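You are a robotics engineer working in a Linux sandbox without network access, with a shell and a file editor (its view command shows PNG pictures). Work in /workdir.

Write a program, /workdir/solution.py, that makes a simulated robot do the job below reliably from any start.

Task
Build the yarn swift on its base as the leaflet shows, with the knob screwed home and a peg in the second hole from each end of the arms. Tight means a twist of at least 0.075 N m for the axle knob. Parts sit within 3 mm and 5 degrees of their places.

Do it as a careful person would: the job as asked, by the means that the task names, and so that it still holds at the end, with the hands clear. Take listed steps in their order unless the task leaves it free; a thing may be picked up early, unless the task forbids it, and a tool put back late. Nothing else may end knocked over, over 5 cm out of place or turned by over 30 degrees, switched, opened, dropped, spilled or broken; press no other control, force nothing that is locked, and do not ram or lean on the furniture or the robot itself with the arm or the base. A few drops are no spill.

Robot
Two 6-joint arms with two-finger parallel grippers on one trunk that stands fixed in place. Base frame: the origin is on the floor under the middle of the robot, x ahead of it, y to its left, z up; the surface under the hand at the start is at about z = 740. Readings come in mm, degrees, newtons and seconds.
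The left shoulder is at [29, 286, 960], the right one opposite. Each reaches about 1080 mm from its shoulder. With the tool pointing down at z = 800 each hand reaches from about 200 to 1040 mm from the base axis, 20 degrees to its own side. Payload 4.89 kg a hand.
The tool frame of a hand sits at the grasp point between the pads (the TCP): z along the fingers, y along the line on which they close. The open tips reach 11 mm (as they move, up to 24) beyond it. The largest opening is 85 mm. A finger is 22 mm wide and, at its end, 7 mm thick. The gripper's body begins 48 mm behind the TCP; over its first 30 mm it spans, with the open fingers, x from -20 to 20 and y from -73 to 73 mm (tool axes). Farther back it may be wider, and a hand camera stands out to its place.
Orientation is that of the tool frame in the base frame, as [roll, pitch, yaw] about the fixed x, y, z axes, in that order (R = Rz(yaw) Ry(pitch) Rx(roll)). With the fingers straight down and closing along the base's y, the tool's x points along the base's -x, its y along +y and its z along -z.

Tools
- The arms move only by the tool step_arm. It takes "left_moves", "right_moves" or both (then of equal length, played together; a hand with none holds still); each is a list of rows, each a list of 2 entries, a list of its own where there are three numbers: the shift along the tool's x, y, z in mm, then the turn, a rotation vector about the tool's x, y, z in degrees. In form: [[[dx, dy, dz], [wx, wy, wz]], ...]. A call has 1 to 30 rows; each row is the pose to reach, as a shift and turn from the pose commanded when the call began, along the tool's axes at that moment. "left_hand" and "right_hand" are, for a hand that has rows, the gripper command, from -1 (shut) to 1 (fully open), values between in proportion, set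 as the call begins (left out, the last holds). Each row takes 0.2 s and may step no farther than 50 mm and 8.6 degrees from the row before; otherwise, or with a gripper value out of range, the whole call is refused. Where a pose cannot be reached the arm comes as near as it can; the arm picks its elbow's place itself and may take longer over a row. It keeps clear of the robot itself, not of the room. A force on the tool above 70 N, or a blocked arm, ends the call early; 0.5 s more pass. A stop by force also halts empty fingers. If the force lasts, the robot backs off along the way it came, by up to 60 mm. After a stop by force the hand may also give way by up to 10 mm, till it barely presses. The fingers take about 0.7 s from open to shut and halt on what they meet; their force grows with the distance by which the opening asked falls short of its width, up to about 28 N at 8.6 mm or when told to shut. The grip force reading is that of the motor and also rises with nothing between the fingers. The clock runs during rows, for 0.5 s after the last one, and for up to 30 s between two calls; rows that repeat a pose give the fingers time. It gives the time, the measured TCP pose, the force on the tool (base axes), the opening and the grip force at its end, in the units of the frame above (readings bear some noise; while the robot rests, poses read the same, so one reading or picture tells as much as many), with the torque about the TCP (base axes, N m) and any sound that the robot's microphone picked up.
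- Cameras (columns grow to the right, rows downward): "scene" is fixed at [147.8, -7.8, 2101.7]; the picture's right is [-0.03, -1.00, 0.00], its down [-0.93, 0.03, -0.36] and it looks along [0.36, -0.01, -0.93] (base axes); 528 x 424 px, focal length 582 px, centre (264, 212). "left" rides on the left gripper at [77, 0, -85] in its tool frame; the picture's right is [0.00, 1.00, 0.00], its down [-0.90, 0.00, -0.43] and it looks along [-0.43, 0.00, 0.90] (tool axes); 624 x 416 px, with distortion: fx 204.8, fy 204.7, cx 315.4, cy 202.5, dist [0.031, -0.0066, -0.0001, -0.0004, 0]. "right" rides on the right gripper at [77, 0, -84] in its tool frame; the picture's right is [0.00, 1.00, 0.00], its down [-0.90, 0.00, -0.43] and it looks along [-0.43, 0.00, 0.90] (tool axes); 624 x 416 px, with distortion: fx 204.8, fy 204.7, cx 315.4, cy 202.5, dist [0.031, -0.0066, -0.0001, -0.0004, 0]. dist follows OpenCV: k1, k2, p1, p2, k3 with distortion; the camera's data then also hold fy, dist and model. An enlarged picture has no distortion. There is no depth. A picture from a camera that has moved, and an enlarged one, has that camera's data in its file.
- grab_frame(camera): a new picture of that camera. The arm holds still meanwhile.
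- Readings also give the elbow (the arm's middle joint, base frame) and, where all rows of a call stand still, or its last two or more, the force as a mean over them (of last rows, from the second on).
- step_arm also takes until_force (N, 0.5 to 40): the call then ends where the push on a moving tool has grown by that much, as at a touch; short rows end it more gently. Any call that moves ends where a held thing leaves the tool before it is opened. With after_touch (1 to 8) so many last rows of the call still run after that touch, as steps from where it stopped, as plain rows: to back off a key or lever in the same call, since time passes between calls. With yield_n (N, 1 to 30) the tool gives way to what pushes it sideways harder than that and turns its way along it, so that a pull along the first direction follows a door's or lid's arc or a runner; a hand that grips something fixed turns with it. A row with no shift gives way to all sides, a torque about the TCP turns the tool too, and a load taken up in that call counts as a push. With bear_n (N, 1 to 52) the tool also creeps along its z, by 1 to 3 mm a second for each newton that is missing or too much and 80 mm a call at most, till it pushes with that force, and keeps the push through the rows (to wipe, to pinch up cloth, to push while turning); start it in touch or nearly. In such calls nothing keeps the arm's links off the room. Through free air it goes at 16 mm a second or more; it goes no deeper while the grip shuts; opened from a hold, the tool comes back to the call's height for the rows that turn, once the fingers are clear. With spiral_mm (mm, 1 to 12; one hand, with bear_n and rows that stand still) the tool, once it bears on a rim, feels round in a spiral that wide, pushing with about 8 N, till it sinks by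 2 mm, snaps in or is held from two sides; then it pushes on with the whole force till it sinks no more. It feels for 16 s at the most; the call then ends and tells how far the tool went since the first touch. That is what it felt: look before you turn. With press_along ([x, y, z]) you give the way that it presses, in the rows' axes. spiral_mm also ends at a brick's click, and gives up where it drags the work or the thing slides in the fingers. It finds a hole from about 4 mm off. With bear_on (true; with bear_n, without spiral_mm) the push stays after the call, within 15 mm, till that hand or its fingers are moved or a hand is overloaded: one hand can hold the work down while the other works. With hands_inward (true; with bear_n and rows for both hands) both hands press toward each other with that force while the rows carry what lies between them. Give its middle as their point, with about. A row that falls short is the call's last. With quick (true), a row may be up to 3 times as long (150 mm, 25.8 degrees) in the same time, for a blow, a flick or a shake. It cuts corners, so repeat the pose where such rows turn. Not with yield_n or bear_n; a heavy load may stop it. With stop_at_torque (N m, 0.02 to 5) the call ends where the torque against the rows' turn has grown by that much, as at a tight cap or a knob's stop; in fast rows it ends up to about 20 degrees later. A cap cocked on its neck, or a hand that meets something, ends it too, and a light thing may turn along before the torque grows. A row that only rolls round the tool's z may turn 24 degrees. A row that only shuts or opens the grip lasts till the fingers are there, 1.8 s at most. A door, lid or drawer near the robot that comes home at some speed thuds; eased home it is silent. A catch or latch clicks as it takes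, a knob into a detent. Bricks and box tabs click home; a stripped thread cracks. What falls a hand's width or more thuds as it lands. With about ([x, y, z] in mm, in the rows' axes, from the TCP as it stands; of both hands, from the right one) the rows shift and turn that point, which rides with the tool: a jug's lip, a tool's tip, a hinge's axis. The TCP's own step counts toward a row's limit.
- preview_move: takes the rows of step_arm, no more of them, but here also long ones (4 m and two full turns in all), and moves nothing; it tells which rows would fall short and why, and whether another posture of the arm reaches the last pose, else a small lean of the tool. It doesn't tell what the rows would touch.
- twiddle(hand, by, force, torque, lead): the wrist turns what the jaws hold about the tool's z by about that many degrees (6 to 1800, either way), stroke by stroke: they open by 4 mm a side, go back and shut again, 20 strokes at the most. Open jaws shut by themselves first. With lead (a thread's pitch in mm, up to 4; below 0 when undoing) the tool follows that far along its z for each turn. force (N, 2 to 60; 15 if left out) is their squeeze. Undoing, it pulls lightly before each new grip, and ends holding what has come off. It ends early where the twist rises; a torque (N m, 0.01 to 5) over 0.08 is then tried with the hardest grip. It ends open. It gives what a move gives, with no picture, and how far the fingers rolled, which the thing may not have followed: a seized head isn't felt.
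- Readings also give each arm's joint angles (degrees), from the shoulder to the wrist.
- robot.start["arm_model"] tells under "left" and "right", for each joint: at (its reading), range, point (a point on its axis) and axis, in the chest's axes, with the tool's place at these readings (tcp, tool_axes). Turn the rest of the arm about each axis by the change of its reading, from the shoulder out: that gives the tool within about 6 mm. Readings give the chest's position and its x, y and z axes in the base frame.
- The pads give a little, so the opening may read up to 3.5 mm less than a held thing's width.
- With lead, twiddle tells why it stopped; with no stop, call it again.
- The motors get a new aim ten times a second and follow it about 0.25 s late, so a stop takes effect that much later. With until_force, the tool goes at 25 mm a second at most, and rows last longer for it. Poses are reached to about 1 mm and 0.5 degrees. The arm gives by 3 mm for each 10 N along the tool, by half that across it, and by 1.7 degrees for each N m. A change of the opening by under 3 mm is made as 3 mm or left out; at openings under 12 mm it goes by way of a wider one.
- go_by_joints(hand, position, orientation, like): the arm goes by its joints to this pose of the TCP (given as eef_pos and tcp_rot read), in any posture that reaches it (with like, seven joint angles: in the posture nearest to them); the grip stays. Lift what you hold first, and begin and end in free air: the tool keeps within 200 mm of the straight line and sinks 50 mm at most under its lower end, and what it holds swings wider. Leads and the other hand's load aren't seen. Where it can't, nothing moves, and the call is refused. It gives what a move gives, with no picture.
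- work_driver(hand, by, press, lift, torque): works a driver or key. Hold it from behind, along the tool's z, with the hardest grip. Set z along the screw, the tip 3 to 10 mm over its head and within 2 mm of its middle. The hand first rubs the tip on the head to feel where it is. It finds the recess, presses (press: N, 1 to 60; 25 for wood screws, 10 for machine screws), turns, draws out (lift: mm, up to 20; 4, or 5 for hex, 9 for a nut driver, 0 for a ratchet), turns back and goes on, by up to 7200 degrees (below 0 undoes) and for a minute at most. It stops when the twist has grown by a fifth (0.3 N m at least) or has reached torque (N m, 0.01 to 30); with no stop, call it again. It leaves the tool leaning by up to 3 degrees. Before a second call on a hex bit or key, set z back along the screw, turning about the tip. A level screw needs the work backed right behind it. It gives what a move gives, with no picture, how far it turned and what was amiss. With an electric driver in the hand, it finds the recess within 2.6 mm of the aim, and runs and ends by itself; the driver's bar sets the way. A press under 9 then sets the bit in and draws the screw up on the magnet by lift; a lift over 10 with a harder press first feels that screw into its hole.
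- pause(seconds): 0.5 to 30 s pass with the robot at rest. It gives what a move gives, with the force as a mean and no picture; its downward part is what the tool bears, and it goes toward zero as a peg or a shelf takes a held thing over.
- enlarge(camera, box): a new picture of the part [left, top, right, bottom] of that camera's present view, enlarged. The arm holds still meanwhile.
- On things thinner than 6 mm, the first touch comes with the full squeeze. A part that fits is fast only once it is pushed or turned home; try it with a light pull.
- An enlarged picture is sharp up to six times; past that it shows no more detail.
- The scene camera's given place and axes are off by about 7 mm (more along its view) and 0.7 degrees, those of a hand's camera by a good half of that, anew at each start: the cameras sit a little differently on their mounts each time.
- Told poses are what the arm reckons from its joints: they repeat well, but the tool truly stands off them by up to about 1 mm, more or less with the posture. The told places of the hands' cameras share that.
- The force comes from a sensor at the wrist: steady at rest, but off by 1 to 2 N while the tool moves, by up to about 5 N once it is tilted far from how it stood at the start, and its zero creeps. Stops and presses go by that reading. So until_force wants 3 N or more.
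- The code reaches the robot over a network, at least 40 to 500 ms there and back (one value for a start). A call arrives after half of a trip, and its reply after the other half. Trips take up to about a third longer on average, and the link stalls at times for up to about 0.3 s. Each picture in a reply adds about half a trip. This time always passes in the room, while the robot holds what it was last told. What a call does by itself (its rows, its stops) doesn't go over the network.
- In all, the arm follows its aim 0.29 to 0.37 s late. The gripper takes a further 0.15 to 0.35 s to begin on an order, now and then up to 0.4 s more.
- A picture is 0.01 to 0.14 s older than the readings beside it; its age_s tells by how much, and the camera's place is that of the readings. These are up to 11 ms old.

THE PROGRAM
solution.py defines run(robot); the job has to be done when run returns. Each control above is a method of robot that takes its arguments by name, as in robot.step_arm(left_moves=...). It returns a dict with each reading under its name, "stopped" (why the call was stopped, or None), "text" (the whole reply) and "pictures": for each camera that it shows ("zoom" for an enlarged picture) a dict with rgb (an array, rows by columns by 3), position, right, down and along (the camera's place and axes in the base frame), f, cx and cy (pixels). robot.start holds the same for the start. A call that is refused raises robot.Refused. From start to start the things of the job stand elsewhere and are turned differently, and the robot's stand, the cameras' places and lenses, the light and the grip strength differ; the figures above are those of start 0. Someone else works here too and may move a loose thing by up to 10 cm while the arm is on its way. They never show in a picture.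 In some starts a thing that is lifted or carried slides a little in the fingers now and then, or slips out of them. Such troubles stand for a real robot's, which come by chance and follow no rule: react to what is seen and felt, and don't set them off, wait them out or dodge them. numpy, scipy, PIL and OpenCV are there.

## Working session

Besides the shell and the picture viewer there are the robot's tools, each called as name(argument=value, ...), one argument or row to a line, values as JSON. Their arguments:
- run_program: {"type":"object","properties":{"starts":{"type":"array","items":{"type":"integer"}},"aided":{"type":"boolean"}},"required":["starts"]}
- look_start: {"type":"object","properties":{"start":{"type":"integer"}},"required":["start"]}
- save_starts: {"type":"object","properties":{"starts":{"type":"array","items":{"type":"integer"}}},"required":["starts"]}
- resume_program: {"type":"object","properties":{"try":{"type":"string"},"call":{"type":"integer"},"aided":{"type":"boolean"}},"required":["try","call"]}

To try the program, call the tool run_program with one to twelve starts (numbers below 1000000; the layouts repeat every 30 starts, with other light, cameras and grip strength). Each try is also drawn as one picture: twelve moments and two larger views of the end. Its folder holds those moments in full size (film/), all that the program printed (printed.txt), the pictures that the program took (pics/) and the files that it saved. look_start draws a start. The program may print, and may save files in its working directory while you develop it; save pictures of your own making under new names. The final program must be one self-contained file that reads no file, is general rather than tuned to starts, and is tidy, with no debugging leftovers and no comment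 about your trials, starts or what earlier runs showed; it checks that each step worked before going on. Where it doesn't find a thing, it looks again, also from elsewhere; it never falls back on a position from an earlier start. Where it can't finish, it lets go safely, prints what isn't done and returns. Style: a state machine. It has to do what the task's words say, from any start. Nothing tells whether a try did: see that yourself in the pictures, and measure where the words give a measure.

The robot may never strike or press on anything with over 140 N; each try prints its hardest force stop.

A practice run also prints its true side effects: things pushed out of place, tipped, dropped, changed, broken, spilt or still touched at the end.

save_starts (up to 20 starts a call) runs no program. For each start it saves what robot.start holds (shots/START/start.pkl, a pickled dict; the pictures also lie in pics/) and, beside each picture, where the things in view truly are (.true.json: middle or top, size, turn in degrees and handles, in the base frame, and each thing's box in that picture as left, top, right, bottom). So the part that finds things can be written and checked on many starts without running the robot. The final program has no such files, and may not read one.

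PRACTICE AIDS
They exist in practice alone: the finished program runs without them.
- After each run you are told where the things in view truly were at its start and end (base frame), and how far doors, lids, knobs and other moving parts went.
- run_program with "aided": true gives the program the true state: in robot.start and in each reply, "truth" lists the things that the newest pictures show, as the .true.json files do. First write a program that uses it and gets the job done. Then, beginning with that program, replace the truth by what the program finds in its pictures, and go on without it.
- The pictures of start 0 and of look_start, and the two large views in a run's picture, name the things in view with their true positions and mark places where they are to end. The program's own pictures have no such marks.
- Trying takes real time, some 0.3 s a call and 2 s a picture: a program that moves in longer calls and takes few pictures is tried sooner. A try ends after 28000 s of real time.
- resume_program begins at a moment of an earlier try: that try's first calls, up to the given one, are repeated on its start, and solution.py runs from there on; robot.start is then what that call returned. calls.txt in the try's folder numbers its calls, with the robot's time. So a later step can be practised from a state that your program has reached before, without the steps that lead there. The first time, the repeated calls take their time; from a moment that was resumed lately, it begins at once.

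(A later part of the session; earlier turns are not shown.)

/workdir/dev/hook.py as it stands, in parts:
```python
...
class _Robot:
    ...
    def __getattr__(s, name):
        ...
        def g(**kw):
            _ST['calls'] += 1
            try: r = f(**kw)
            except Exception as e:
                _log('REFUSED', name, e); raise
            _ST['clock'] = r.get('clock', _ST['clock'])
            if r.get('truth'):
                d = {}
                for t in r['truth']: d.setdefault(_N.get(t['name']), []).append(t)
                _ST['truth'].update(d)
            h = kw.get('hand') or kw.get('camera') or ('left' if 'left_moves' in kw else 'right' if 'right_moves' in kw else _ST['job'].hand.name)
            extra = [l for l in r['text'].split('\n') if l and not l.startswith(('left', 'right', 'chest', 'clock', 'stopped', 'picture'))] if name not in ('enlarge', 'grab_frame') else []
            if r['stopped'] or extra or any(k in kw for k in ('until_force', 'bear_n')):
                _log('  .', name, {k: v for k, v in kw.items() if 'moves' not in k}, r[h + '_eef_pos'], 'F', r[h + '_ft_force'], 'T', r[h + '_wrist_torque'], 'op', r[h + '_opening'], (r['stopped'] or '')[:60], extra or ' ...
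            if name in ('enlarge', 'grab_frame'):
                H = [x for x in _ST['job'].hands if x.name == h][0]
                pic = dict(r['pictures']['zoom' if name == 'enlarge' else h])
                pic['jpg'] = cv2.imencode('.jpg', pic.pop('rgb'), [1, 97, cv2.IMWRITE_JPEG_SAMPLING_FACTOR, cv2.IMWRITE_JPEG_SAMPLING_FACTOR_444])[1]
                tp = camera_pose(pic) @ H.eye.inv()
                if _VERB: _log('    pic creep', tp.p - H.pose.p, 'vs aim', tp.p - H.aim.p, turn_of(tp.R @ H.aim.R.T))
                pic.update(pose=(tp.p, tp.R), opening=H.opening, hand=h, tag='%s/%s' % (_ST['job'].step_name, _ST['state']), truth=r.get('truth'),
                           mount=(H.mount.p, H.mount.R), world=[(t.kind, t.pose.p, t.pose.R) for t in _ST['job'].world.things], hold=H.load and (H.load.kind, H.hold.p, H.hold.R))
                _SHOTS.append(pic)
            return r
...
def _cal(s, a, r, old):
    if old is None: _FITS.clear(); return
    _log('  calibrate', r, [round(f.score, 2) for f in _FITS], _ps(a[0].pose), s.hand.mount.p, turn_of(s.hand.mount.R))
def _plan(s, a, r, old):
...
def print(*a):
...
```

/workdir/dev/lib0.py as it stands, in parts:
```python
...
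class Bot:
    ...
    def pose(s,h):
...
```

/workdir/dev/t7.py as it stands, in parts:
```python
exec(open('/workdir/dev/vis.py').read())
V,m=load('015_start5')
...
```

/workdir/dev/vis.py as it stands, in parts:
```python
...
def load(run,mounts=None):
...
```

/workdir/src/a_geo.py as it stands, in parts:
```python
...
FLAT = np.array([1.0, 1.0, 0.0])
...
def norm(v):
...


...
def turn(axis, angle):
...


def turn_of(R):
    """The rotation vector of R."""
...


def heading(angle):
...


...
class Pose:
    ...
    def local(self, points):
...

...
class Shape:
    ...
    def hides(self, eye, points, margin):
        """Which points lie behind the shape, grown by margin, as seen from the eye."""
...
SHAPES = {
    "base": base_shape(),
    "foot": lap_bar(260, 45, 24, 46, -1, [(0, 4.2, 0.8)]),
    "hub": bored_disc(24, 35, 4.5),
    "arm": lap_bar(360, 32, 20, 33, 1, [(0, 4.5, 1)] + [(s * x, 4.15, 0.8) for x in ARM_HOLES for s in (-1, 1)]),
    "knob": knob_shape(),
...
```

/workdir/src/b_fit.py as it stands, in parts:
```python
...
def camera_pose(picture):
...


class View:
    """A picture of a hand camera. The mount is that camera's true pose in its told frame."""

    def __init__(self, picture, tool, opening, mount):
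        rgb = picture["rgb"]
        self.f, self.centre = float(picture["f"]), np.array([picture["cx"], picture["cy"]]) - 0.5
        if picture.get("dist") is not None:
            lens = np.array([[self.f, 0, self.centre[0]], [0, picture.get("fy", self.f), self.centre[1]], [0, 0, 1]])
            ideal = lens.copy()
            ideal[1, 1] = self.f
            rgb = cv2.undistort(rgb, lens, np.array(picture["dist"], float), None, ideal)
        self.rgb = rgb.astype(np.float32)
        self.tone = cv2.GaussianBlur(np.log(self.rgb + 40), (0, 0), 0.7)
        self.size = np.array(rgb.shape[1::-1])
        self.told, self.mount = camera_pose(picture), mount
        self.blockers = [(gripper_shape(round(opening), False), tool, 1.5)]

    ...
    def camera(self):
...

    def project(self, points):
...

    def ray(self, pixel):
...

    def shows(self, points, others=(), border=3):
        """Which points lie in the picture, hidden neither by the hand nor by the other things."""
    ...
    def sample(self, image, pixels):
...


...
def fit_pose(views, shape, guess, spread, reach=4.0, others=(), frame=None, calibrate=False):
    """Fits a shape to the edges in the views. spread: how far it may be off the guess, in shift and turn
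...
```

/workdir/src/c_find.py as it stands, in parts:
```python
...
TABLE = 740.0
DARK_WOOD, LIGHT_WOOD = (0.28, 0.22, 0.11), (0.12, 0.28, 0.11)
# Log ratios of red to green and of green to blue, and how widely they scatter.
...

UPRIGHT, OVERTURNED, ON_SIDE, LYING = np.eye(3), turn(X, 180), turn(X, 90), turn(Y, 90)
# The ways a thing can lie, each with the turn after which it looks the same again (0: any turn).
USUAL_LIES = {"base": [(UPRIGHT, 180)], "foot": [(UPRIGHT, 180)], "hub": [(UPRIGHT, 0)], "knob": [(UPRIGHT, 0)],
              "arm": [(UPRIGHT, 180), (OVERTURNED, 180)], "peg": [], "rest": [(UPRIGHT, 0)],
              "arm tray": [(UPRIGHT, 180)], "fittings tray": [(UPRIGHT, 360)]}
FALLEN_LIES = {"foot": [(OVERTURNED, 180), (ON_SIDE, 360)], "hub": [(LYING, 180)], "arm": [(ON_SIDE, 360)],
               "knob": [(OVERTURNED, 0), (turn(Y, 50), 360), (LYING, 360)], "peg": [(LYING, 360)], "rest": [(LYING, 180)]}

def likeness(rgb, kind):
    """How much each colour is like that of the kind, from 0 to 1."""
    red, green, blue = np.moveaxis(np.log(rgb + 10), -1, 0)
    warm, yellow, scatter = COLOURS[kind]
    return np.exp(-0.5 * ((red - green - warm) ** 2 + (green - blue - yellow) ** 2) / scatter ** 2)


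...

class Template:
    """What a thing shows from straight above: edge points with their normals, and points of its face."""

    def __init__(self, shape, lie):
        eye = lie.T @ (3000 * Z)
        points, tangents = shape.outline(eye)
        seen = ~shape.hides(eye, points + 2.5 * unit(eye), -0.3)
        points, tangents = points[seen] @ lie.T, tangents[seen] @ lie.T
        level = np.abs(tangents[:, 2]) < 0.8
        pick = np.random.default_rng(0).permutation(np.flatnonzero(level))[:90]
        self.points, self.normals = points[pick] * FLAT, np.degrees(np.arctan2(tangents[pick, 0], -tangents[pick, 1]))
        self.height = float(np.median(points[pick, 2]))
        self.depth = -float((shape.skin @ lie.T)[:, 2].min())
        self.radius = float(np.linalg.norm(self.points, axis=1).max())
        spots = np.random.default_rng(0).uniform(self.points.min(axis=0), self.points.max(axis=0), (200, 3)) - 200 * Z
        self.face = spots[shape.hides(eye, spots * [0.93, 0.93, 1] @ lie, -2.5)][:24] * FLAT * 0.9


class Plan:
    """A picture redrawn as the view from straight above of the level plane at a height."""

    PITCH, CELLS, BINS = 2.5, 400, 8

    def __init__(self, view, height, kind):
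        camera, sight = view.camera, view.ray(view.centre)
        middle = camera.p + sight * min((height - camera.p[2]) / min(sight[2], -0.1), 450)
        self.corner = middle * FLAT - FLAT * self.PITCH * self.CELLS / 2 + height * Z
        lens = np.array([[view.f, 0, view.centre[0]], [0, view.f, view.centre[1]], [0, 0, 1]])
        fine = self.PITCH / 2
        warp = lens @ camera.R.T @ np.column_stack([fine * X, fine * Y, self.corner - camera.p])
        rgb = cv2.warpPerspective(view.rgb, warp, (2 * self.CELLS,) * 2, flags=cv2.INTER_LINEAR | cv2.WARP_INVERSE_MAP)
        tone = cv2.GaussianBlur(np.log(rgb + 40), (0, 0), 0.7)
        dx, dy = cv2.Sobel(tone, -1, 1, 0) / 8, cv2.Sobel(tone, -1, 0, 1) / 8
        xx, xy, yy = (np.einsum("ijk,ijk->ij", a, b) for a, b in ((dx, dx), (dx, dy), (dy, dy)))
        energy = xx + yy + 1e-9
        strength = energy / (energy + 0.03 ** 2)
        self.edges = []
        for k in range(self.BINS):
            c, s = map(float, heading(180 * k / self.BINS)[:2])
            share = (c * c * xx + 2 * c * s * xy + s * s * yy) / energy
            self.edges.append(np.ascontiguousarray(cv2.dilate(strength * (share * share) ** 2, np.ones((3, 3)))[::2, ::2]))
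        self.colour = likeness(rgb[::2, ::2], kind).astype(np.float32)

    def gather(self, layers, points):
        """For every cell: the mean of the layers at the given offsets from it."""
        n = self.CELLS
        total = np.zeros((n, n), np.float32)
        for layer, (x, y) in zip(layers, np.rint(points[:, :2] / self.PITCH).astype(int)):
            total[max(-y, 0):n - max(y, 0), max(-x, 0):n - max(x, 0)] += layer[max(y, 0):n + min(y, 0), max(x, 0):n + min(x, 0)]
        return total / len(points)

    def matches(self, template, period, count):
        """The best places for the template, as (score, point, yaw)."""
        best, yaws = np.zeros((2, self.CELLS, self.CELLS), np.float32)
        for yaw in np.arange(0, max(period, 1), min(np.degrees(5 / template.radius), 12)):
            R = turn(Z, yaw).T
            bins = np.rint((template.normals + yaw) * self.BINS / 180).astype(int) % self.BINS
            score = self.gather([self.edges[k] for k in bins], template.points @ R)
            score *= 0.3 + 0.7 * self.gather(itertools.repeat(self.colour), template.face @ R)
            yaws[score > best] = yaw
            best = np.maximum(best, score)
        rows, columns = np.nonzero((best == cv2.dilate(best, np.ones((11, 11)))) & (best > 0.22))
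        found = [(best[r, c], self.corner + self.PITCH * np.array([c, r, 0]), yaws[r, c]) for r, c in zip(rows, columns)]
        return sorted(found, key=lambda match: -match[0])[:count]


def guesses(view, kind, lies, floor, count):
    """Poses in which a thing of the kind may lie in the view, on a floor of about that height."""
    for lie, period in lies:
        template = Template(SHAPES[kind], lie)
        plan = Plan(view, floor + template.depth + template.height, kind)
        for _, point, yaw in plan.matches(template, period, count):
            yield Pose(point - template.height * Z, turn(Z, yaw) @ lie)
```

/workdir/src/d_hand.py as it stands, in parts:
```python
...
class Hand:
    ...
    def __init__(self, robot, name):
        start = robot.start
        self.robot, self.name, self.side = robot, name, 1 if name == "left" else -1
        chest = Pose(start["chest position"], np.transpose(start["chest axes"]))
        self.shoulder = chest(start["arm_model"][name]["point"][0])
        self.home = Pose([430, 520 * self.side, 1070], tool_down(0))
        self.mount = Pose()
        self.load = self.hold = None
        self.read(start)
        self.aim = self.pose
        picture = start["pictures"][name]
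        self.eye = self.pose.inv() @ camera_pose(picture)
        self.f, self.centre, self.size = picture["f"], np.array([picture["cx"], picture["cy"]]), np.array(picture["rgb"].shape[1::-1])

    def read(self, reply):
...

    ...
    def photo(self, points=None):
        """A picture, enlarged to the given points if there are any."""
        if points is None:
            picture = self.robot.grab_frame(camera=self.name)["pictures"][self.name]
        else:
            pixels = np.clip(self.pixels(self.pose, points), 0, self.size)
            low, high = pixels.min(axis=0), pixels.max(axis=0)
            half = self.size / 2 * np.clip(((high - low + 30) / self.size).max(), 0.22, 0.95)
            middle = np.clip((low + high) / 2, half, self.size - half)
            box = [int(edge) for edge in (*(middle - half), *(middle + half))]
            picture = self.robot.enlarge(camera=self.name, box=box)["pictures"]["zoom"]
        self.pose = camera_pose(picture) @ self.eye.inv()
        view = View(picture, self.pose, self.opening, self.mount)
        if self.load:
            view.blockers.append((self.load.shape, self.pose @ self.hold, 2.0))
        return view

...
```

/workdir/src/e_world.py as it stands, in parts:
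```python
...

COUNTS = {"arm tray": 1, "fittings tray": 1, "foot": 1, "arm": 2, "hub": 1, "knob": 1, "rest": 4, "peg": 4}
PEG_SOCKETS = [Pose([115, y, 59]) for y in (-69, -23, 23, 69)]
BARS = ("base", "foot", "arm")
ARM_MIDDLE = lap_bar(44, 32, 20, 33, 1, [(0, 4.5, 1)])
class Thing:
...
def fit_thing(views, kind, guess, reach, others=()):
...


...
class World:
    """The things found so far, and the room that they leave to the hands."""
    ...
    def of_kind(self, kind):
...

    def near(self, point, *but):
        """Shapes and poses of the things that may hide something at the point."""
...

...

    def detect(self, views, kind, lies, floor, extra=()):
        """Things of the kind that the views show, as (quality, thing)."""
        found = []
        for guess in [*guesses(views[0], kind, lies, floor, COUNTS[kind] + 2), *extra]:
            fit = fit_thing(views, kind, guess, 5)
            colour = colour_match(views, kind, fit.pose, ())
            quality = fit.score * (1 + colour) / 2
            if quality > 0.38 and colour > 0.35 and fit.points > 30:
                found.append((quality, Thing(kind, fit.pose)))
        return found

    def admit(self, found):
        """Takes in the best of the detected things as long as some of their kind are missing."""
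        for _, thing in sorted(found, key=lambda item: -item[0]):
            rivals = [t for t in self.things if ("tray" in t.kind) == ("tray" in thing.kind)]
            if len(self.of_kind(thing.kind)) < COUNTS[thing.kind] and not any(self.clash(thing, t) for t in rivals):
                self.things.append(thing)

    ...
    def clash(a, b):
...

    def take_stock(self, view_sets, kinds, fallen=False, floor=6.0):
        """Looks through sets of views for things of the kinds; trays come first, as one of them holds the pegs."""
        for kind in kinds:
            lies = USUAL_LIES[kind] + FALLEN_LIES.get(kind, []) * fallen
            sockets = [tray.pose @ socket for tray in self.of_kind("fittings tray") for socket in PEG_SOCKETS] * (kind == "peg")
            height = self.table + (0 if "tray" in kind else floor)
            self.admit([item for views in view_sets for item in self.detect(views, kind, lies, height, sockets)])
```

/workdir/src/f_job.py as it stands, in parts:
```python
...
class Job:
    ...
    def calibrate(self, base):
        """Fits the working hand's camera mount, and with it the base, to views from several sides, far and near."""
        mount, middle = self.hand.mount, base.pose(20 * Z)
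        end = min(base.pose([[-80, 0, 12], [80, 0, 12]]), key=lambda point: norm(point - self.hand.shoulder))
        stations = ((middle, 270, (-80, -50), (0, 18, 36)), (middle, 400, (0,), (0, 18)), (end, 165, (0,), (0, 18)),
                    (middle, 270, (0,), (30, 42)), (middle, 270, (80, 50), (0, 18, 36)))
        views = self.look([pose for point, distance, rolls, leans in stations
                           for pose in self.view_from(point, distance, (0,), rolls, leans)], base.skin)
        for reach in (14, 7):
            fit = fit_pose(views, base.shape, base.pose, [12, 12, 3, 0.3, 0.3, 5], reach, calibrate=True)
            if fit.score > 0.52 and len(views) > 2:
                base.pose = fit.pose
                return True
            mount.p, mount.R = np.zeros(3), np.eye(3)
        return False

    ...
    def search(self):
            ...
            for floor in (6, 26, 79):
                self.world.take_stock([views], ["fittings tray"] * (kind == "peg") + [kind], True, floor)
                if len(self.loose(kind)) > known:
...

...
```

```bash
cd /workdir && cat dev/vis.py dev/mont.py; python - <<'E'
import pickle,cv2,numpy as np
ims=[]
for s in (2,4,7):
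    S=pickle.load(open(f'runs/017_start{s}/shots.pkl','rb'))
    idx=[i for i,p in enumerate(S) if 'survey' in p['tag']]
    print(idx,[S[i]['hand'][0] for i in idx])
    L=[i for i in idx if S[i]['hand']=='left'][-1]; R=idx[-1]
    ims.append(np.hstack([cv2.resize(cv2.imdecode(S[i]['jpg'],1)[...,::-1],(600,400)) for i in (L,R)]))
cv2.imwrite('/tmp/a.png',np.vstack(ims))
E
```

```text
import sys,pickle,glob,time
sys.path.insert(0,'/workdir/dev')
from mont import mont
from PIL import Image
for f in sorted(glob.glob('/workdir/src/*.py')): exec(compile(open(f).read(),f,'exec'))
np.set_printoptions(precision=2,suppress=True,linewidth=200)
def load(run,mounts=None):
    S=pickle.load(open(glob.glob('/workdir/runs/%s*/shots.pkl'%run)[0],'rb'))
    mounts=mounts or {'left':Pose(),'right':Pose()}
    V=[]
    for s in S:
        if s['hand']=='scene': V.append(None);continue
        if 'jpg' in s: s['rgb']=cv2.imdecode(s['jpg'],1)
        v=View(s,Pose(*s['pose']),s.get('opening',85),Pose(*s['mount']) if 'mount' in s else mounts[s['hand']]);v.tool=Pose(*s['pose']);v.s=s;v.tag=s['tag'];v.truth=s.get('truth');v.hand=s['hand']
        V.append(v)
    return V,mounts
def overlay(v,items,k=2,crop=None,others=()):
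    im=cv2.resize(np.clip(v.rgb,0,255).astype(np.uint8),None,fx=k,fy=k,interpolation=cv2.INTER_CUBIC)
    allp=[]
    for shape,pose in items:
        s=EdgeSearch(v,shape,pose,1.5,others)
        if not len(s.points): continue
        g,w=s.misfit(pose,0.3)
        for p,ww in zip((s.pixels+0.5)*k-0.5,w):
            cv2.circle(im,(int(round(p[0]*16)),int(round(p[1]*16))),20,(0,255,0) if ww>0.4 else (255,0,0),-1,cv2.LINE_AA,4);allp.append(p)
    im=Image.fromarray(im)
    if crop is not None:
        P,w,h=crop;c=(v.project(np.array(P,float))+0.5)*k
        im=im.crop((int(c[0]-w/2),int(c[1]-h/2),int(c[0]+w/2),int(c[1]+h/2)))
    return im
def ps(p): return '%s yaw %.2f ax %s'%(p.p,p.yaw,np.degrees(p.axis[:2]))
import sys,pickle,glob
from PIL import Image,ImageDraw
def mont(ims,cols=3,out='/tmp/a.png',labels=None,scale=1.0):
    w=int(max(i.width for i in ims)*scale);h=int(max(i.height for i in ims)*scale)
    rows=(len(ims)+cols-1)//cols
    M=Image.new('RGB',(w*cols,h*rows))
    for k,i in enumerate(ims):
        i=i.resize((int(i.width*scale),int(i.height*scale)),Image.LANCZOS) if scale!=1 else i.copy()
        if labels: ImageDraw.Draw(i).text((4,4),str(labels[k]),fill=(255,255,0))
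        M.paste(i,((k%cols)*w,(k//cols)*h))
    M.save(out)
if __name__=='__main__':
    S=pickle.load(open(sys.argv[1]+'/shots.pkl','rb'))
    import cv2
    for x in S:
        if 'jpg' in x: x['rgb']=cv2.imdecode(x['jpg'],1)
    idx=eval(sys.argv[2]) if len(sys.argv)>2 else range(len(S))
    mont([Image.fromarray(S[i]['rgb']) for i in idx],int(sys.argv[3]) if len(sys.argv)>3 else 3,labels=['%d %s'%(i,S[i].get('tag','')) for i in idx],scale=float(sys.argv[4]) if len(sys.argv)>4 else 1)
[0, 1, 2, 3, 4, 5, 6, 7, 8, 9, 10, 11, 12, 13, 14] ['l', 'l', 'l', 'l', 'l', 'l', 'l', 'l', 'r', 'r', 'r', 'r', 'r', 'r', 'r']
[0, 1, 2, 3, 4, 5, 6, 7, 8, 9, 10, 11, 12, 13, 14] ['l', 'l', 'l', 'l', 'l', 'l', 'l', 'l', 'r', 'r', 'r', 'r', 'r', 'r', 'r']
[0, 1, 2, 3, 4, 5, 6, 7, 8, 9, 10, 11, 12, 13, 14] ['l', 'l', 'l', 'l', 'l', 'l', 'l', 'l', 'r', 'r', 'r', 'r', 'r', 'r', 'r']
```

View /tmp/a.png

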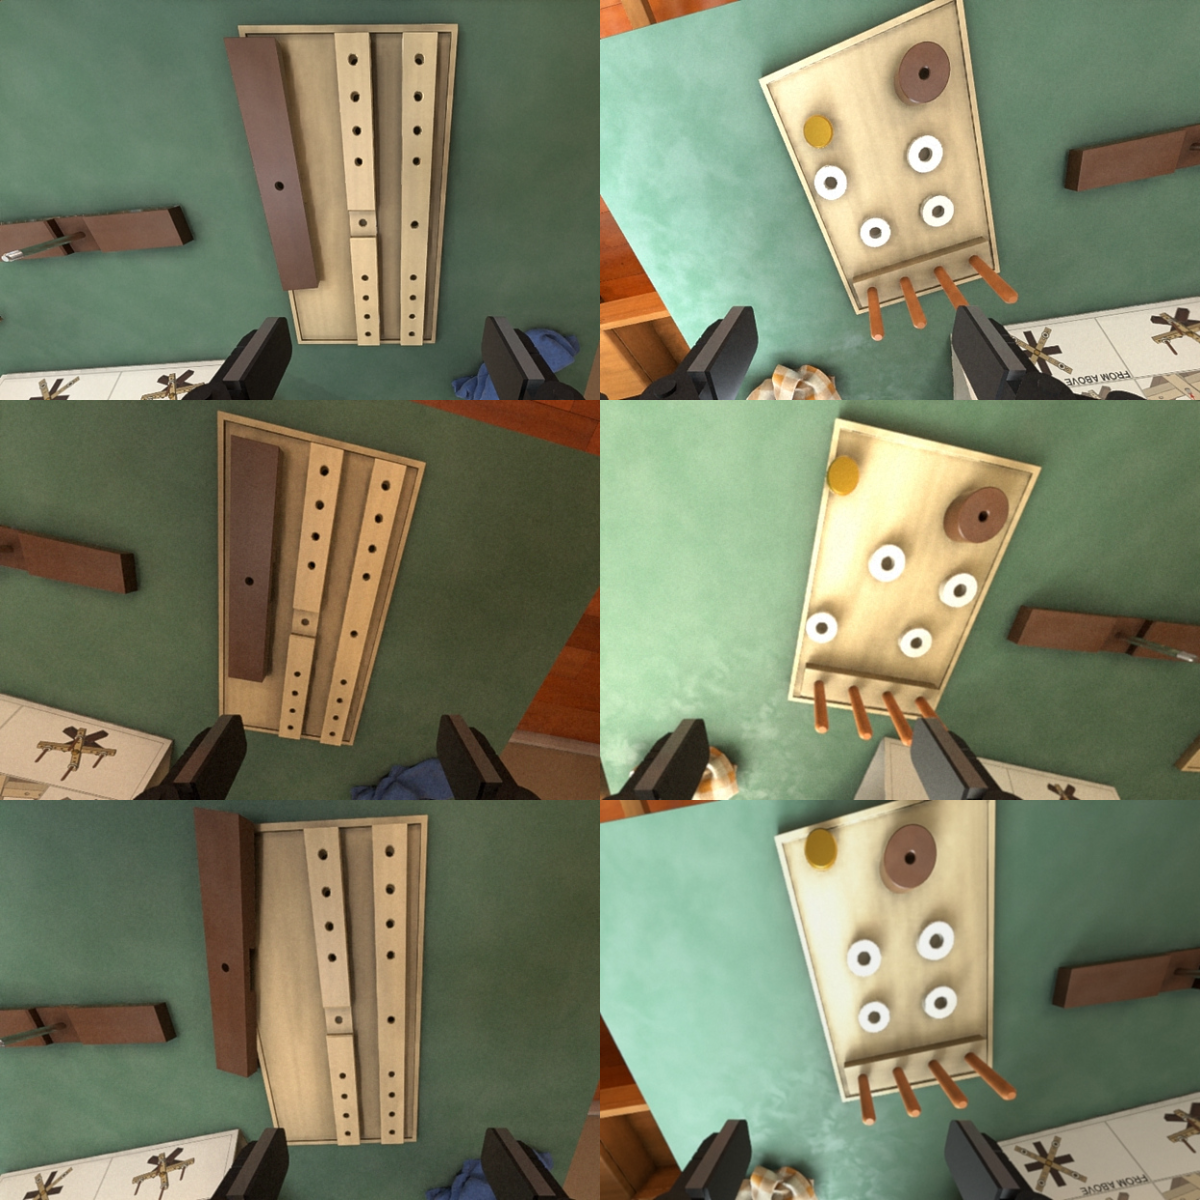

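```bash
cd /workdir && ls shots | tr '\n' ' '; cat > dev/t8.py <<'E'
exec(open('dev/vis.py').read())
N = {'cross foot':'foot','swift hub':'hub','swift arm':'arm','skein peg':'peg','yarn rest':'rest','axle knob':'knob','swift base':'base','arm board':'arm tray','fittings board':'fittings tray'}
def lr(rgb):
    r,g,b=np.moveaxis(np.log(rgb+10),-1,0); return np.stack([r-g,g-b,g],-1)
PTS={'base':[[x,y,12] for x in(-110,-80,-50,50,80,110) for y in(-12,12)],'foot':[[x,y,12] for x in(-110,-80,-50,50,80,110) for y in(-12,12)],'arm':[[x,y,10] for x in(-145,-115,-85,-45,45,85,115,145) for y in(-8,8)],
'hub':[[*(15*heading(a))[:2],17.5] for a in range(0,360,45)],'rest':[[*(13*heading(a))[:2],7] for a in range(0,360,45)],'knob':[[*(7*heading(a))[:2],10] for a in range(0,360,45)],'peg':[[0,0,z] for z in(-10,0,10,20,30)]}
for run in sorted(glob.glob('runs/01[67]_*')):
    S=pickle.load(open(run+'/shots.pkl','rb'))
    for hand in('left','right'):
        acc=collections.defaultdict(list)
        for s in S:
            if s['hand']!=hand or 'survey' not in s['tag']: continue
            s['rgb']=cv2.imdecode(s['jpg'],1); v=View(s,Pose(*s['pose']),85,Pose(*s['mount']))
            c=lr(v.rgb[::6,::6]).reshape(-1,3); g=c[c[:,0]<-0.02]; acc['table'].append(np.median(g,0)[None])
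            for t in s['truth']:
                k=N.get(t['name'])
                if k in PTS:
                    P=Pose(np.array(t['centre'])-(34*Z if k=='base' else 0),turn(Z,t['yaw']))(PTS[k]); P=P[v.shows(P)]
                    if len(P): acc[k].append(lr(v.sample(v.rgb,v.project(P)[None])[0]))
        print(run[9:],hand[0],' '.join('%s %+.2f %+.2f %.1f|'%(k[:2],*np.median(np.concatenate(acc[k]),0)) for k in('table','base','arm','foot','hub','rest','knob','peg') if acc[k]))
E
python dev/t8.py
```

```text
0 1 10 11 12 13 14 15 16 17 18 19 2 3 4 5 6 7 8 9 start1 l ta -0.19 +0.21 4.5| ba +0.28 +0.21 4.3| ar +0.19 +0.35 4.9| fo +0.32 +0.25 4.1| hu +0.33 +0.30 4.8| re +0.00 +0.01 5.6| kn +0.37 +1.09 4.7| pe +0.46 +0.52 4.3|
start1 r ta -0.16 +0.24 4.5| ba +0.33 +0.27 4.2| ar +0.27 +0.57 4.0| fo +0.43 +0.41 3.8| hu +0.35 +0.28 4.6| re +0.04 +0.02 5.4| kn +0.28 +1.08 4.7| pe +0.55 +0.59 4.2|
start13 l ta -0.15 +0.25 4.8| ba +0.32 +0.25 4.5| ar +0.20 +0.36 5.2| fo +0.33 +0.25 4.4| hu +0.37 +0.31 4.7| re +0.04 +0.04 5.5| kn +0.37 +1.04 4.7| pe +0.50 +0.55 4.3|
start13 r ta -0.20 +0.25 4.9| ba +0.30 +0.26 4.5| fo +0.36 +0.36 4.6| hu +0.31 +0.24 4.8| re +0.00 +0.00 5.6| kn +0.28 +1.08 4.9| pe +0.52 +0.57 4.6|
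start5 l ta -0.22 +0.17 4.6| ba +0.23 +0.17 4.4| ar +0.14 +0.31 5.0| fo +0.28 +0.23 4.2| hu +0.30 +0.25 4.6| re +0.01 +0.06 5.4| kn +0.19 +0.60 4.8|
start5 r ta -0.19 +0.21 4.8| ba +0.30 +0.22 4.4| hu +0.34 +0.27 4.6| re +0.00 +0.00 5.6| kn +0.27 +1.07 4.8| pe +0.53 +0.59 4.4|
start0 l ta -0.19 +0.20 4.9| ba +0.29 +0.20 4.7| ar +0.15 +0.31 5.4| fo +0.26 +0.18 4.6| hu +0.31 +0.23 4.8| re +0.00 +0.06 5.6| kn -0.00 +0.14 5.6| pe +0.53 +0.53 4.7|
start0 r ta -0.21 +0.23 4.9| ba +0.27 +0.22 4.6| ar +0.16 +0.36 5.0| hu +0.27 +0.23 4.8| re -0.01 +0.00 5.6| kn +0.19 +1.02 5.2| pe +0.50 +0.61 4.6|
start2 l ta -0.21 +0.17 4.9| ba +0.26 +0.17 4.6| ar +0.15 +0.27 5.3| fo +0.29 +0.19 4.5| hu +0.23 +0.15 4.9| re +0.01 +0.05 5.5| kn -0.01 +0.59 5.6|
start2 r ta -0.19 +0.20 4.8| ba +0.27 +0.19 4.5| hu +0.28 +0.19 4.6| re +0.00 +0.03 5.6| kn +0.21 +0.99 5.3| pe +0.52 +0.60 4.6|
start3 l ta -0.21 +0.22 4.7| ba +0.26 +0.22 4.4| ar +0.15 +0.32 5.2| fo +0.26 +0.23 4.4| hu +0.34 +0.33 4.5| re +0.02 +0.06 5.5| kn +0.00 +0.00 2.3| pe +0.50 +0.58 4.3|
start3 r ta -0.18 +0.25 4.7| ba +0.31 +0.26 4.3| fo +0.36 +0.36 4.3| hu +0.34 +0.29 4.5| re +0.04 +0.06 5.5| kn +0.40 +1.30 4.6| pe +0.54 +0.62 4.3|
start4 l ta -0.11 +0.27 4.6| ba +0.35 +0.27 4.3| ar +0.25 +0.41 5.0| fo +0.39 +0.30 4.2| hu +0.42 +0.32 4.4| re +0.09 +0.10 5.4| kn +0.41 +1.19 4.5| pe +0.52 +0.64 4.2|
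start4 r ta -0.15 +0.30 4.8| ba +0.33 +0.31 4.5| hu +0.34 +0.31 4.7| re -0.00 +0.01 5.6| kn +0.32 +1.13 4.9| pe +0.55 +0.68 4.4|
start6 l ta -0.21 +0.18 4.5| ba +0.23 +0.18 4.4| ar +0.15 +0.32 4.9| fo +0.27 +0.20 4.1| hu +0.14 +0.26 4.8| re +0.01 +0.15 5.5| kn -0.23 +0.14 5.2| pe +0.53 +0.57 4.3|
start6 r ta -0.19 +0.22 4.9| ba +0.30 +0.24 4.5| hu +0.36 +0.29 4.8| re +0.00 +0.00 5.6| kn +0.29 +1.02 5.0| pe +0.54 +0.60 4.5|
start7 l ta -0.19 +0.19 4.7| ba +0.28 +0.20 4.4| ar +0.18 +0.30 5.1| fo +0.31 +0.21 4.3| hu +0.26 +0.24 4.7| re +0.04 +0.08 5.4| kn -0.12 +0.13 5.2| pe +0.33 +0.35 4.5|
start7 r ta -0.19 +0.23 4.9| ba +0.30 +0.23 4.5| fo +0.33 +0.31 4.5| hu +0.31 +0.24 4.6| re -0.00 +0.02 5.5| kn +0.28 +1.06 4.7| pe +0.52 +0.57 4.3|
```

```bash
cd /workdir && cat > dev/sub.py <<'E'
def sub(path, old, new):
    path='/workdir/src/'+path+'.py' if '/' not in path else path
    s=open(path).read(); assert s.count(old)==1,(path,old,s.count(old)); open(path,'w').write(s.replace(old,new))
def between(path, a, b, new):
    path='/workdir/src/'+path+'.py' if '/' not in path else path
    s=open(path).read(); assert s.count(a)==1,(a,s.count(a)); i=s.index(a); j=s.index(b,i+1) if b else len(s); open(path,'w').write(s[:i]+new+s[j:])
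E
python - <<'E'
exec(open('dev/sub.py').read())
sub('b_fit','''    """A picture of a hand camera. The mount is that camera's true pose in its told frame."""

    def __init__(self, picture, tool, opening, mount):''','''    """A picture of a hand camera. The mount is that camera's true pose in its told frame, cast its error of hue."""

    def __init__(self, picture, tool, opening, mount, cast):''')
sub('b_fit','self.told, self.mount = camera_pose(picture), mount','self.told, self.mount, self.cast = camera_pose(picture), mount, cast')
sub('d_hand','self.mount = Pose()','self.mount, self.cast = Pose(), np.zeros(2)')
sub('d_hand','self.opening, self.mount)','self.opening, self.mount, self.cast)')
between('c_find','DARK_WOOD, LIGHT_WOOD =','UPRIGHT, OVERTURNED','''# Hues, as log ratios of red to green and of green to blue, and how widely they scatter.
COLOURS = {"base": (0.29, 0.22, 0.12), "foot": (0.31, 0.24, 0.12), "hub": (0.31, 0.24, 0.12), "arm": (0.18, 0.34, 0.11),
           "knob": (0.29, 1.05, 0.28), "peg": (0.52, 0.58, 0.14), "rest": (0.02, 0.05, 0.09),
           "arm tray": (0.14, 0.3, 0.12), "fittings tray": (0.14, 0.3, 0.12)}

''')
between('c_find','def likeness','class Template','''def likeness(rgb, kind, cast):
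    """How much each colour is like that of the kind, from 0 to 1; the brighter channels may be clipped."""
    red, green, blue = np.moveaxis(np.log(rgb + 10), -1, 0)
    warm, yellow = (float(part) for part in COLOURS[kind][:2] + cast)
    white = float(np.log(265))
    level = np.minimum(blue, white + 0.35 - warm - yellow)
    due_green, due_red = np.minimum(level + yellow, white), np.minimum(level + yellow + warm, white)
    miss = (red - green - due_red + due_green) ** 2 + (green - blue - due_green + level) ** 2
    return np.exp(-0.5 * miss / COLOURS[kind][2] ** 2)


def surface_colours(view, kind, pose, others=()):
    """The colours that a view shows where a supposed thing is."""
    skin = SHAPES[kind].skin
    points = pose(skin[::1 + len(skin) // 300] * 0.93)
    pixels = view.project(points[view.shows(points, others)])
    return view.sample(view.rgb, pixels[None])[0] if len(pixels) else np.zeros((0, 3))


def colour_match(views, kind, pose, others):
    """The share of a supposed thing's visible surface that has its colour."""
    matches = [likeness(surface_colours(view, kind, pose, others), kind, view.cast) for view in views]
    return float(np.concatenate([[0], *matches]).mean())


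def colour_cast(views, kind, pose):
    """How far the hue that the views give to a known thing is off its true one."""
    levels = np.log(np.concatenate([surface_colours(view, kind, pose) for view in views]) + 10)
    return np.median(-np.diff(levels), axis=0) - COLOURS[kind][:2]


''')
between('c_find','class Plan:','        tone = cv2','''class Plan:
    """A picture redrawn as the view from straight above of the level plane at a height."""

    PITCH, CELLS, BINS = 2.5, 400, 8

    @classmethod
    def corner_for(cls, view, height):
        sight = view.ray(view.centre)
        middle = view.camera.p + sight * min((height - view.camera.p[2]) / min(sight[2], -0.1), 450)
        return middle * FLAT - FLAT * cls.PITCH * cls.CELLS / 2 + height * Z

    @classmethod
    def redraw(cls, view, corner, fineness):
        lens = np.array([[view.f, 0, view.centre[0]], [0, view.f, view.centre[1]], [0, 0, 1]])
        pitch = cls.PITCH / fineness
        warp = lens @ view.camera.R.T @ np.column_stack([pitch * X, pitch * Y, corner - view.camera.p])
        return cv2.warpPerspective(view.rgb, warp, (fineness * cls.CELLS,) * 2, flags=cv2.INTER_LINEAR | cv2.WARP_INVERSE_MAP)

    @classmethod
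    def peaks(cls, scores, corner, least, count):
        """The highest peaks of a map of scores, as (point, cell)."""
        cells = zip(*np.nonzero((scores == cv2.dilate(scores, np.ones((11, 11)))) & (scores > least)))
        return [(corner + cls.PITCH * np.array([column, row, 0]), (row, column))
                for row, column in sorted(cells, key=lambda cell: -scores[cell])[:count]]

    def __init__(self, view, height, kind):
        self.corner = self.corner_for(view, height)
        rgb = self.redraw(view, self.corner, 2)
''')
sub('c_find','likeness(rgb[::2, ::2], kind).astype(np.float32)','likeness(rgb[::2, ::2], kind, view.cast)')
sub('c_find','as (score, point, yaw)','as (point, yaw)')
between('c_find','        rows, columns = np.nonzero','def guesses','''        return [(point, yaws[cell]) for point, cell in self.peaks(best, self.corner, 0.22, count)]


''')
sub('c_find','for _, point, yaw in plan','for point, yaw in plan')
open('src/c_find.py','a').write('''

def standing_pegs(views, floor):
    """Poses in which pegs may stand in holes at that height: plumb lines that have their colour all the way up."""
    corner = Plan.corner_for(views[0], floor + 39)
    votes = np.mean([likeness(Plan.redraw(view, corner + z * Z, 1), "peg", view.cast)
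                     for view in views for z in np.linspace(-36, 52, 9)], axis=0)
    return [Pose(point) for point, _ in Plan.peaks(cv2.GaussianBlur(votes, (0, 0), 1.5), corner, 0.25, 8)]
''')
sub('e_world','''COUNTS = {"arm tray": 1, "fittings tray": 1, "foot": 1, "arm": 2, "hub": 1, "knob": 1, "rest": 4, "peg": 4}
PEG_SOCKETS = [Pose([115, y, 59]) for y in (-69, -23, 23, 69)]
''','''COUNTS = {"foot": 1, "arm": 2, "hub": 1, "knob": 1, "peg": 4, "rest": 4, "arm tray": 1, "fittings tray": 1}
TRAY_LOADS = {"arm tray": ("foot", "arm"), "fittings tray": ("hub", "knob", "peg", "rest")}
RACK = 28.0
''')
between('e_world','    def detect(','    def admit','''    def detect(self, views, kind, lies, floor):
        """Things of the kind that the views show on a floor of that height over the table, as (quality, thing)."""
        poses = [pose for view in views for pose in guesses(view, kind, lies, self.table + floor, COUNTS[kind] + 2)]
        if kind == "peg":
            poses += standing_pegs(views, self.table + max(floor, RACK))
        found = []
        for n, guess in enumerate(poses):
            if any(norm(guess.p - pose.p) < 4 and norm(turn_of(guess.R @ pose.R.T)) < 4 for pose in poses[:n]):
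                continue
            others = self.near(guess.p)
            fit = fit_thing(views, kind, guess, 5, others)
            colour = colour_match(views, kind, fit.pose, others)
            quality = fit.score * (1 + colour) / 2
            if quality > 0.38 and colour > 0.35 and fit.points > 30:
                thing = Thing(kind, fit.pose)
                found.append((quality + self.load_share(thing), thing))
        return found

    def load_share(self, tray):
        """For a tray: the share of the parts that belong on it that lie on it."""
        parts = [thing for thing in self.things if thing.kind in TRAY_LOADS.get(tray.kind, ())]
        return sum(tray.shape.hides(2000 * Z, tray.pose.local([part.pose.p - 200 * Z]), 0)[0] for part in parts) / max(len(parts), 1)

''')
between('e_world','    def take_stock',None,'''    def missing(self):
        return [kind for kind, count in COUNTS.items() if len(self.of_kind(kind)) < count]

    def take_stock(self, view_sets, kinds, fallen=False, floor=6.0):
        """Looks through sets of views for things of the kinds."""
        for kind in kinds:
            lies = USUAL_LIES[kind] + FALLEN_LIES.get(kind, []) * fallen
            self.admit([item for views in view_sets for item in self.detect(views, kind, lies, 0 if "tray" in kind else floor)])
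''')
sub('f_job','''                base.pose = fit.pose
                return True''','''                base.pose, self.hand.cast = fit.pose, colour_cast(views, "base", fit.pose)
                return True''')
sub('f_job','["fittings tray"] * (kind == "peg") + [kind]','[kind]')
sub('/workdir/dev/vis.py',"else mounts[s['hand']]);","else mounts[s['hand']],np.array(s.get('cast',np.zeros(2))));")
sub('/workdir/dev/hook.py',"mount=(H.mount.p, H.mount.R),","mount=(H.mount.p, H.mount.R), cast=H.cast,")
sub('/workdir/dev/hook.py',"s.hand.mount.p, turn_of(s.hand.mount.R))","s.hand.mount.p, turn_of(s.hand.mount.R), 'cast', s.hand.cast)")
E
cat > dev/t9.py <<'E'
exec(open('dev/vis.py').read())
from multiprocessing import Pool
N = {'cross foot':'foot','swift hub':'hub','swift arm':'arm','skein peg':'peg','yarn rest':'rest','axle knob':'knob','swift base':'base','arm board':'arm tray','fittings board':'fittings tray'}
def one(run):
    cv2.setNumThreads(1)
    V,_=load(run[5:]); V=[v for v in V if 'survey' in v.tag]
    w=World(); sets=[]; t0=time.process_time()
    b=[x for x in V[-1].s['world'] if x[0]=='base'][0]; base=Thing('base',Pose(b[1],b[2])); w.things=[base]; w.table=b[1][2]-12
    T=[]
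    for v in V:
        for t in v.truth:
            if t['name'] in N and not any(x['name']==t['name'] and x['centre']==t['centre'] for x in T): T.append(t)
    out=run[5:]
    for h in('left','right'):
        vs=[v for v in V if v.hand==h]
        for v in vs: v.mount=vs[-1].mount
        cast=colour_cast(vs[-6:-2],'base',base.pose); out+=' %s'%cast
        for v in vs: v.cast=cast
        sets.append(vs[-2:])
    ad=w.admit; L=[]
    def admit(found):
        if found:
            k=found[0][1].kind; tr=[t for t in T if N[t['name']]==k]
            def ok(th): return any(norm((th.pose.p-t['centre'])[:2])<(12 if 'tray' in k else 5) for t in tr)
            good=[max([q for q,th in found if norm((th.pose.p-t['centre'])[:2])<(12 if 'tray' in k else 5)],default=0) for t in tr]; bad=[q for q,th in found if not ok(th)]
            L.append('%s %.2f/%s'%(k[:2]+'T'*('tray' in k),min(good,default=0),'%.2f'%max(bad) if bad else '-'))
        ad(found)
    w.admit=admit; w.take_stock(sets,COUNTS)
    f=w.of_kind('fittings tray'); rack=f and min([norm(f[0].pose(115*X)[:2]-p.pose.p[:2]) for p in w.of_kind('peg')],default=0)
    return out+' '+' '.join(L)+' missing %s rack %s %.0fs'%(w.missing(),rack and round(rack),time.process_time()-t0)
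with Pool(4) as p:
    for r in p.map(one,sorted(sum((glob.glob('runs/'+a) for a in sys.argv[1:]),[]))): print(r)
E
nproc; python dev/t9.py '01[67]_*'
```

```text
2
Still running in the background as job /tmp/bash_jobs.1000/d4e6b174fcd7 (pid 3201).
```

```bash
top -bn1 | head -15; cat /tmp/bash_jobs.1000/d4e6b174fcd7/stderr | tail -5
```

```text
top - 15:00:28 up  2:37,  0 users,  load average: 0.00, 0.33, 0.63
Tasks: 86 total, 1 running, 85 sleep, 0 d-sleep, 0 stopped, 0 zombie
%Cpu(s):  0.0 us,  2.5 sy,  0.0 ni, 97.5 id,  0.0 wa,  0.0 hi,  0.0 si,  0.0 st 
MiB Mem :   3984.7 total,   2188.4 free,   1885.8 used,     69.0 buff/cache     
MiB Swap:      0.0 total,      0.0 free,      0.0 used.   2098.9 avail Mem 

  PID USER      PR  NI    VIRT    RES    SHR S  %CPU  %MEM     TIME+ COMMAND
    1 root      10 -10   65652  13568  10072 S   0.0   0.3   0:31.72 process_a+
    2 root      20   0       0      0      0 S   0.0   0.0   0:00.00 kthreadd
    3 root      20   0       0      0      0 S   0.0   0.0   0:00.00 pool_work+
    4 root       0 -20       0      0      0 I   0.0   0.0   0:00.00 kworker/R+
    5 root       0 -20       0      0      0 I   0.0   0.0   0:00.00 kworker/R+
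    6 root       0 -20       0      0      0 I   0.0   0.0   0:00.00 kworker/R+
    7 root       0 -20       0      0      0 I   0.0   0.0   0:00.00 kworker/R+
    8 root       0 -20       0      0      0 I   0.0   0.0   0:00.00 kworker/R+
```

```bash
cd /workdir && kill -- -$(cat /tmp/bash_jobs.1000/d4e6b174fcd7/pid); python - <<'E'
exec(open('dev/sub.py').read())
sub('/workdir/dev/vis.py',"def load(run,mounts=None):","def load(run,mounts=None,only=None):")
sub('/workdir/dev/vis.py',"    for s in S:\n        if s['hand']=='scene'","    for i,s in enumerate(S):\n        if s['hand']=='scene' or (only is not None and i not in only)")
sub('/workdir/dev/t9.py',"V,_=load(run[5:]); V=[v for v in V if 'survey' in v.tag]","V,_=load(run[5:]+'/../'+run[5:],only=range(20)); V=[v for v in V if v and 'survey' in v.tag]")
sub('/workdir/dev/t9.py',"Pool(4)","Pool(2)")
sub('/workdir/dev/t9.py',"p.map(","p.imap(")
E
timeout 500 python dev/t9.py '01[67]_*'
```

```text
016_start1 [0.01 0.03] [-0.    0.07] fo 0.62/0.40 ar 0.60/0.47 hu 0.61/0.43 kn 0.47/- pe 0.51/- re 0.54/0.39 arT 1.72/0.63 fiT 1.63/1.48 missing [] rack 23 25s
016_start13 [0.01 0.03] [-0.    0.07] fo 0.62/0.40 ar 0.60/0.47 hu 0.61/0.43 kn 0.47/- pe 0.51/- re 0.54/0.39 arT 1.72/0.63 fiT 1.63/1.48 missing [] rack 23 24s
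016_start5 [-0.06 -0.03] [-0.    0.01] fo 0.62/- ar 0.62/0.50 hu 0.57/- kn 0.40/- pe 0.45/- re 0.52/- arT 1.67/1.46 fiT 1.66/1.46 missing [] rack 23 25s
017_start0 [-0.03 -0.01] [-0.03  0.03] fo 0.62/- ar 0.58/0.51 hu 0.60/- kn 0.46/- pe 0.54/- re 0.56/- arT 1.71/1.57 fiT 1.67/1.14 missing [] rack 23 25s
017_start2 [-0.03 -0.03] [-0.02 -0.01] fo 0.52/- ar 0.64/0.50 hu 0.62/- kn 0.51/- pe 0.57/- re 0.59/- arT 1.74/1.45 fiT 1.74/1.09 missing [] rack 23 26s
017_start3 [-0.03  0.03] [0.01 0.07] fo 0.56/- ar 0.52/0.46 hu 0.60/- kn 0.44/- pe 0.57/- re 0.59/- arT 1.72/1.45 fiT 1.56/1.12 missing [] rack 23 26s
017_start4 [0.05 0.05] [0.04 0.11] fo 0.64/- ar 0.62/0.46 hu 0.62/- kn 0.43/- pe 0.46/- re 0.51/- arT 1.67/1.51 fiT 1.67/1.40 missing [] rack 23 26s
017_start6 [-0.07 -0.06] [0.   0.03] fo 0.58/- ar 0.57/0.47 hu 0.57/- kn 0.39/- pe 0.49/- re 0.48/- arT 1.66/1.45 fiT 1.56/1.36 missing [] rack 23 27s
017_start7 [-0.01 -0.  ] [0.   0.04] fo 0.56/0.38 ar 0.58/0.47 hu 0.60/- kn 0.46/- pe 0.51/- re 0.55/0.43 arT 1.72/1.42 fiT 1.61/1.45 missing [] rack 22 27s
```

```bash
cd /workdir && cat > dev/t10.py <<'E'
exec(open('dev/vis.py').read())
from multiprocessing import Pool
def one(run):
    cv2.setNumThreads(1)
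    V,_=load(run[5:]+'/../'+run[5:],only=range(20)); V=[v for v in V if v and 'survey' in v.tag]
    w=World(); sets=[]; t0=time.process_time()
    b=[x for x in V[-1].s['world'] if x[0]=='base'][0]; base=Thing('base',Pose(b[1],b[2])); w.things=[base]; w.table=b[1][2]-12
    for h in('left','right'):
        vs=[v for v in V if v.hand==h]
        for v in vs: v.mount=vs[-1].mount
        cast=colour_cast(vs[-6:-2],'base',base.pose)
        for v in vs: v.cast=cast
        sets.append(vs[-2:])
    w.take_stock(sets,COUNTS); out=run[5:]+' TRUE'
    def sc(views,th):
        o=w.near(th.pose.p,th); return fit_pose(views,th.shape,th.pose,[.2]*6,1,o).score,colour_match(views,th.kind,th.pose,o)
    for k in('foot','arm','hub','knob','peg','rest'):
        out+=' %s %.2f,%.2f'%(k[:2],*min(sc(sets[k not in BARS],t) for t in w.of_kind(k)))
    out+='\n     JUNK'
    for k in('foot','arm','hub','knob','peg','rest'):
        c=[(q,t,vs) for vs in sets for fl in(6,79) for q,t in w.detect(vs,k,USUAL_LIES[k]+FALLEN_LIES[k],fl) if not any(w.clash(t,x) for x in w.things if 'tray' not in x.kind)]
        if c: q,t,vs=max(c,key=lambda x:x[0]); out+=' %s n%d %.2f,%.2f %s'%(k[:2],len(c),*sc(vs,t),t.pose.p.round())
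    return out+' %.0fs'%(time.process_time()-t0)
with Pool(2) as p:
    for r in p.imap(one,sorted(sum((glob.glob('runs/'+a) for a in sys.argv[1:]),[]))): print(r,flush=True)
E
timeout 560 python dev/t10.py '017_start[2467]' 016_start5 016_start13
```

```text
016_start13 TRUE fo 0.71,0.76 ar 0.66,0.74 hu 0.67,0.79 kn 0.55,0.71 pe 0.74,0.54 re 0.56,0.93
     JUNK ar n1 0.50,0.79 [797. 463. 750.] hu n1 0.60,0.42 [1146.  119.  762.] re n3 0.59,0.58 [1116.   15.  768.] 116s
016_start5 TRUE fo 0.68,0.81 ar 0.65,0.90 hu 0.62,0.84 kn 0.47,0.71 pe 0.61,0.64 re 0.56,0.89
     JUNK ar n1 0.45,0.85 [703. 397. 751.] hu n1 0.46,0.80 [ 681. -137.  843.] re n3 0.53,0.79 [ 882. -235.  836.] 116s
017_start2 TRUE fo 0.58,0.78 ar 0.69,0.83 hu 0.67,0.84 kn 0.57,0.77 pe 0.73,0.74 re 0.66,0.86
     JUNK pe n1 0.49,0.72 [ 522. -636.  746.] re n2 0.32,0.71 [ 932. -219.  837.] 118s
017_start4 TRUE fo 0.70,0.82 ar 0.68,0.83 hu 0.66,0.88 kn 0.50,0.68 pe 0.65,0.52 re 0.55,0.87
     JUNK 118s
017_start6 TRUE fo 0.63,0.86 ar 0.61,0.85 hu 0.62,0.81 kn 0.50,0.68 pe 0.65,0.59 re 0.50,0.94
     JUNK 118s
017_start7 TRUE fo 0.66,0.71 ar 0.65,0.77 hu 0.65,0.83 kn 0.55,0.70 pe 0.69,0.61 re 0.60,0.82
     JUNK ar n1 0.49,0.80 [655. 320. 750.] pe n2 0.55,0.83 [ 841. -747.  827.] re n4 0.69,0.61 [908. 119. 764.] 120s
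```

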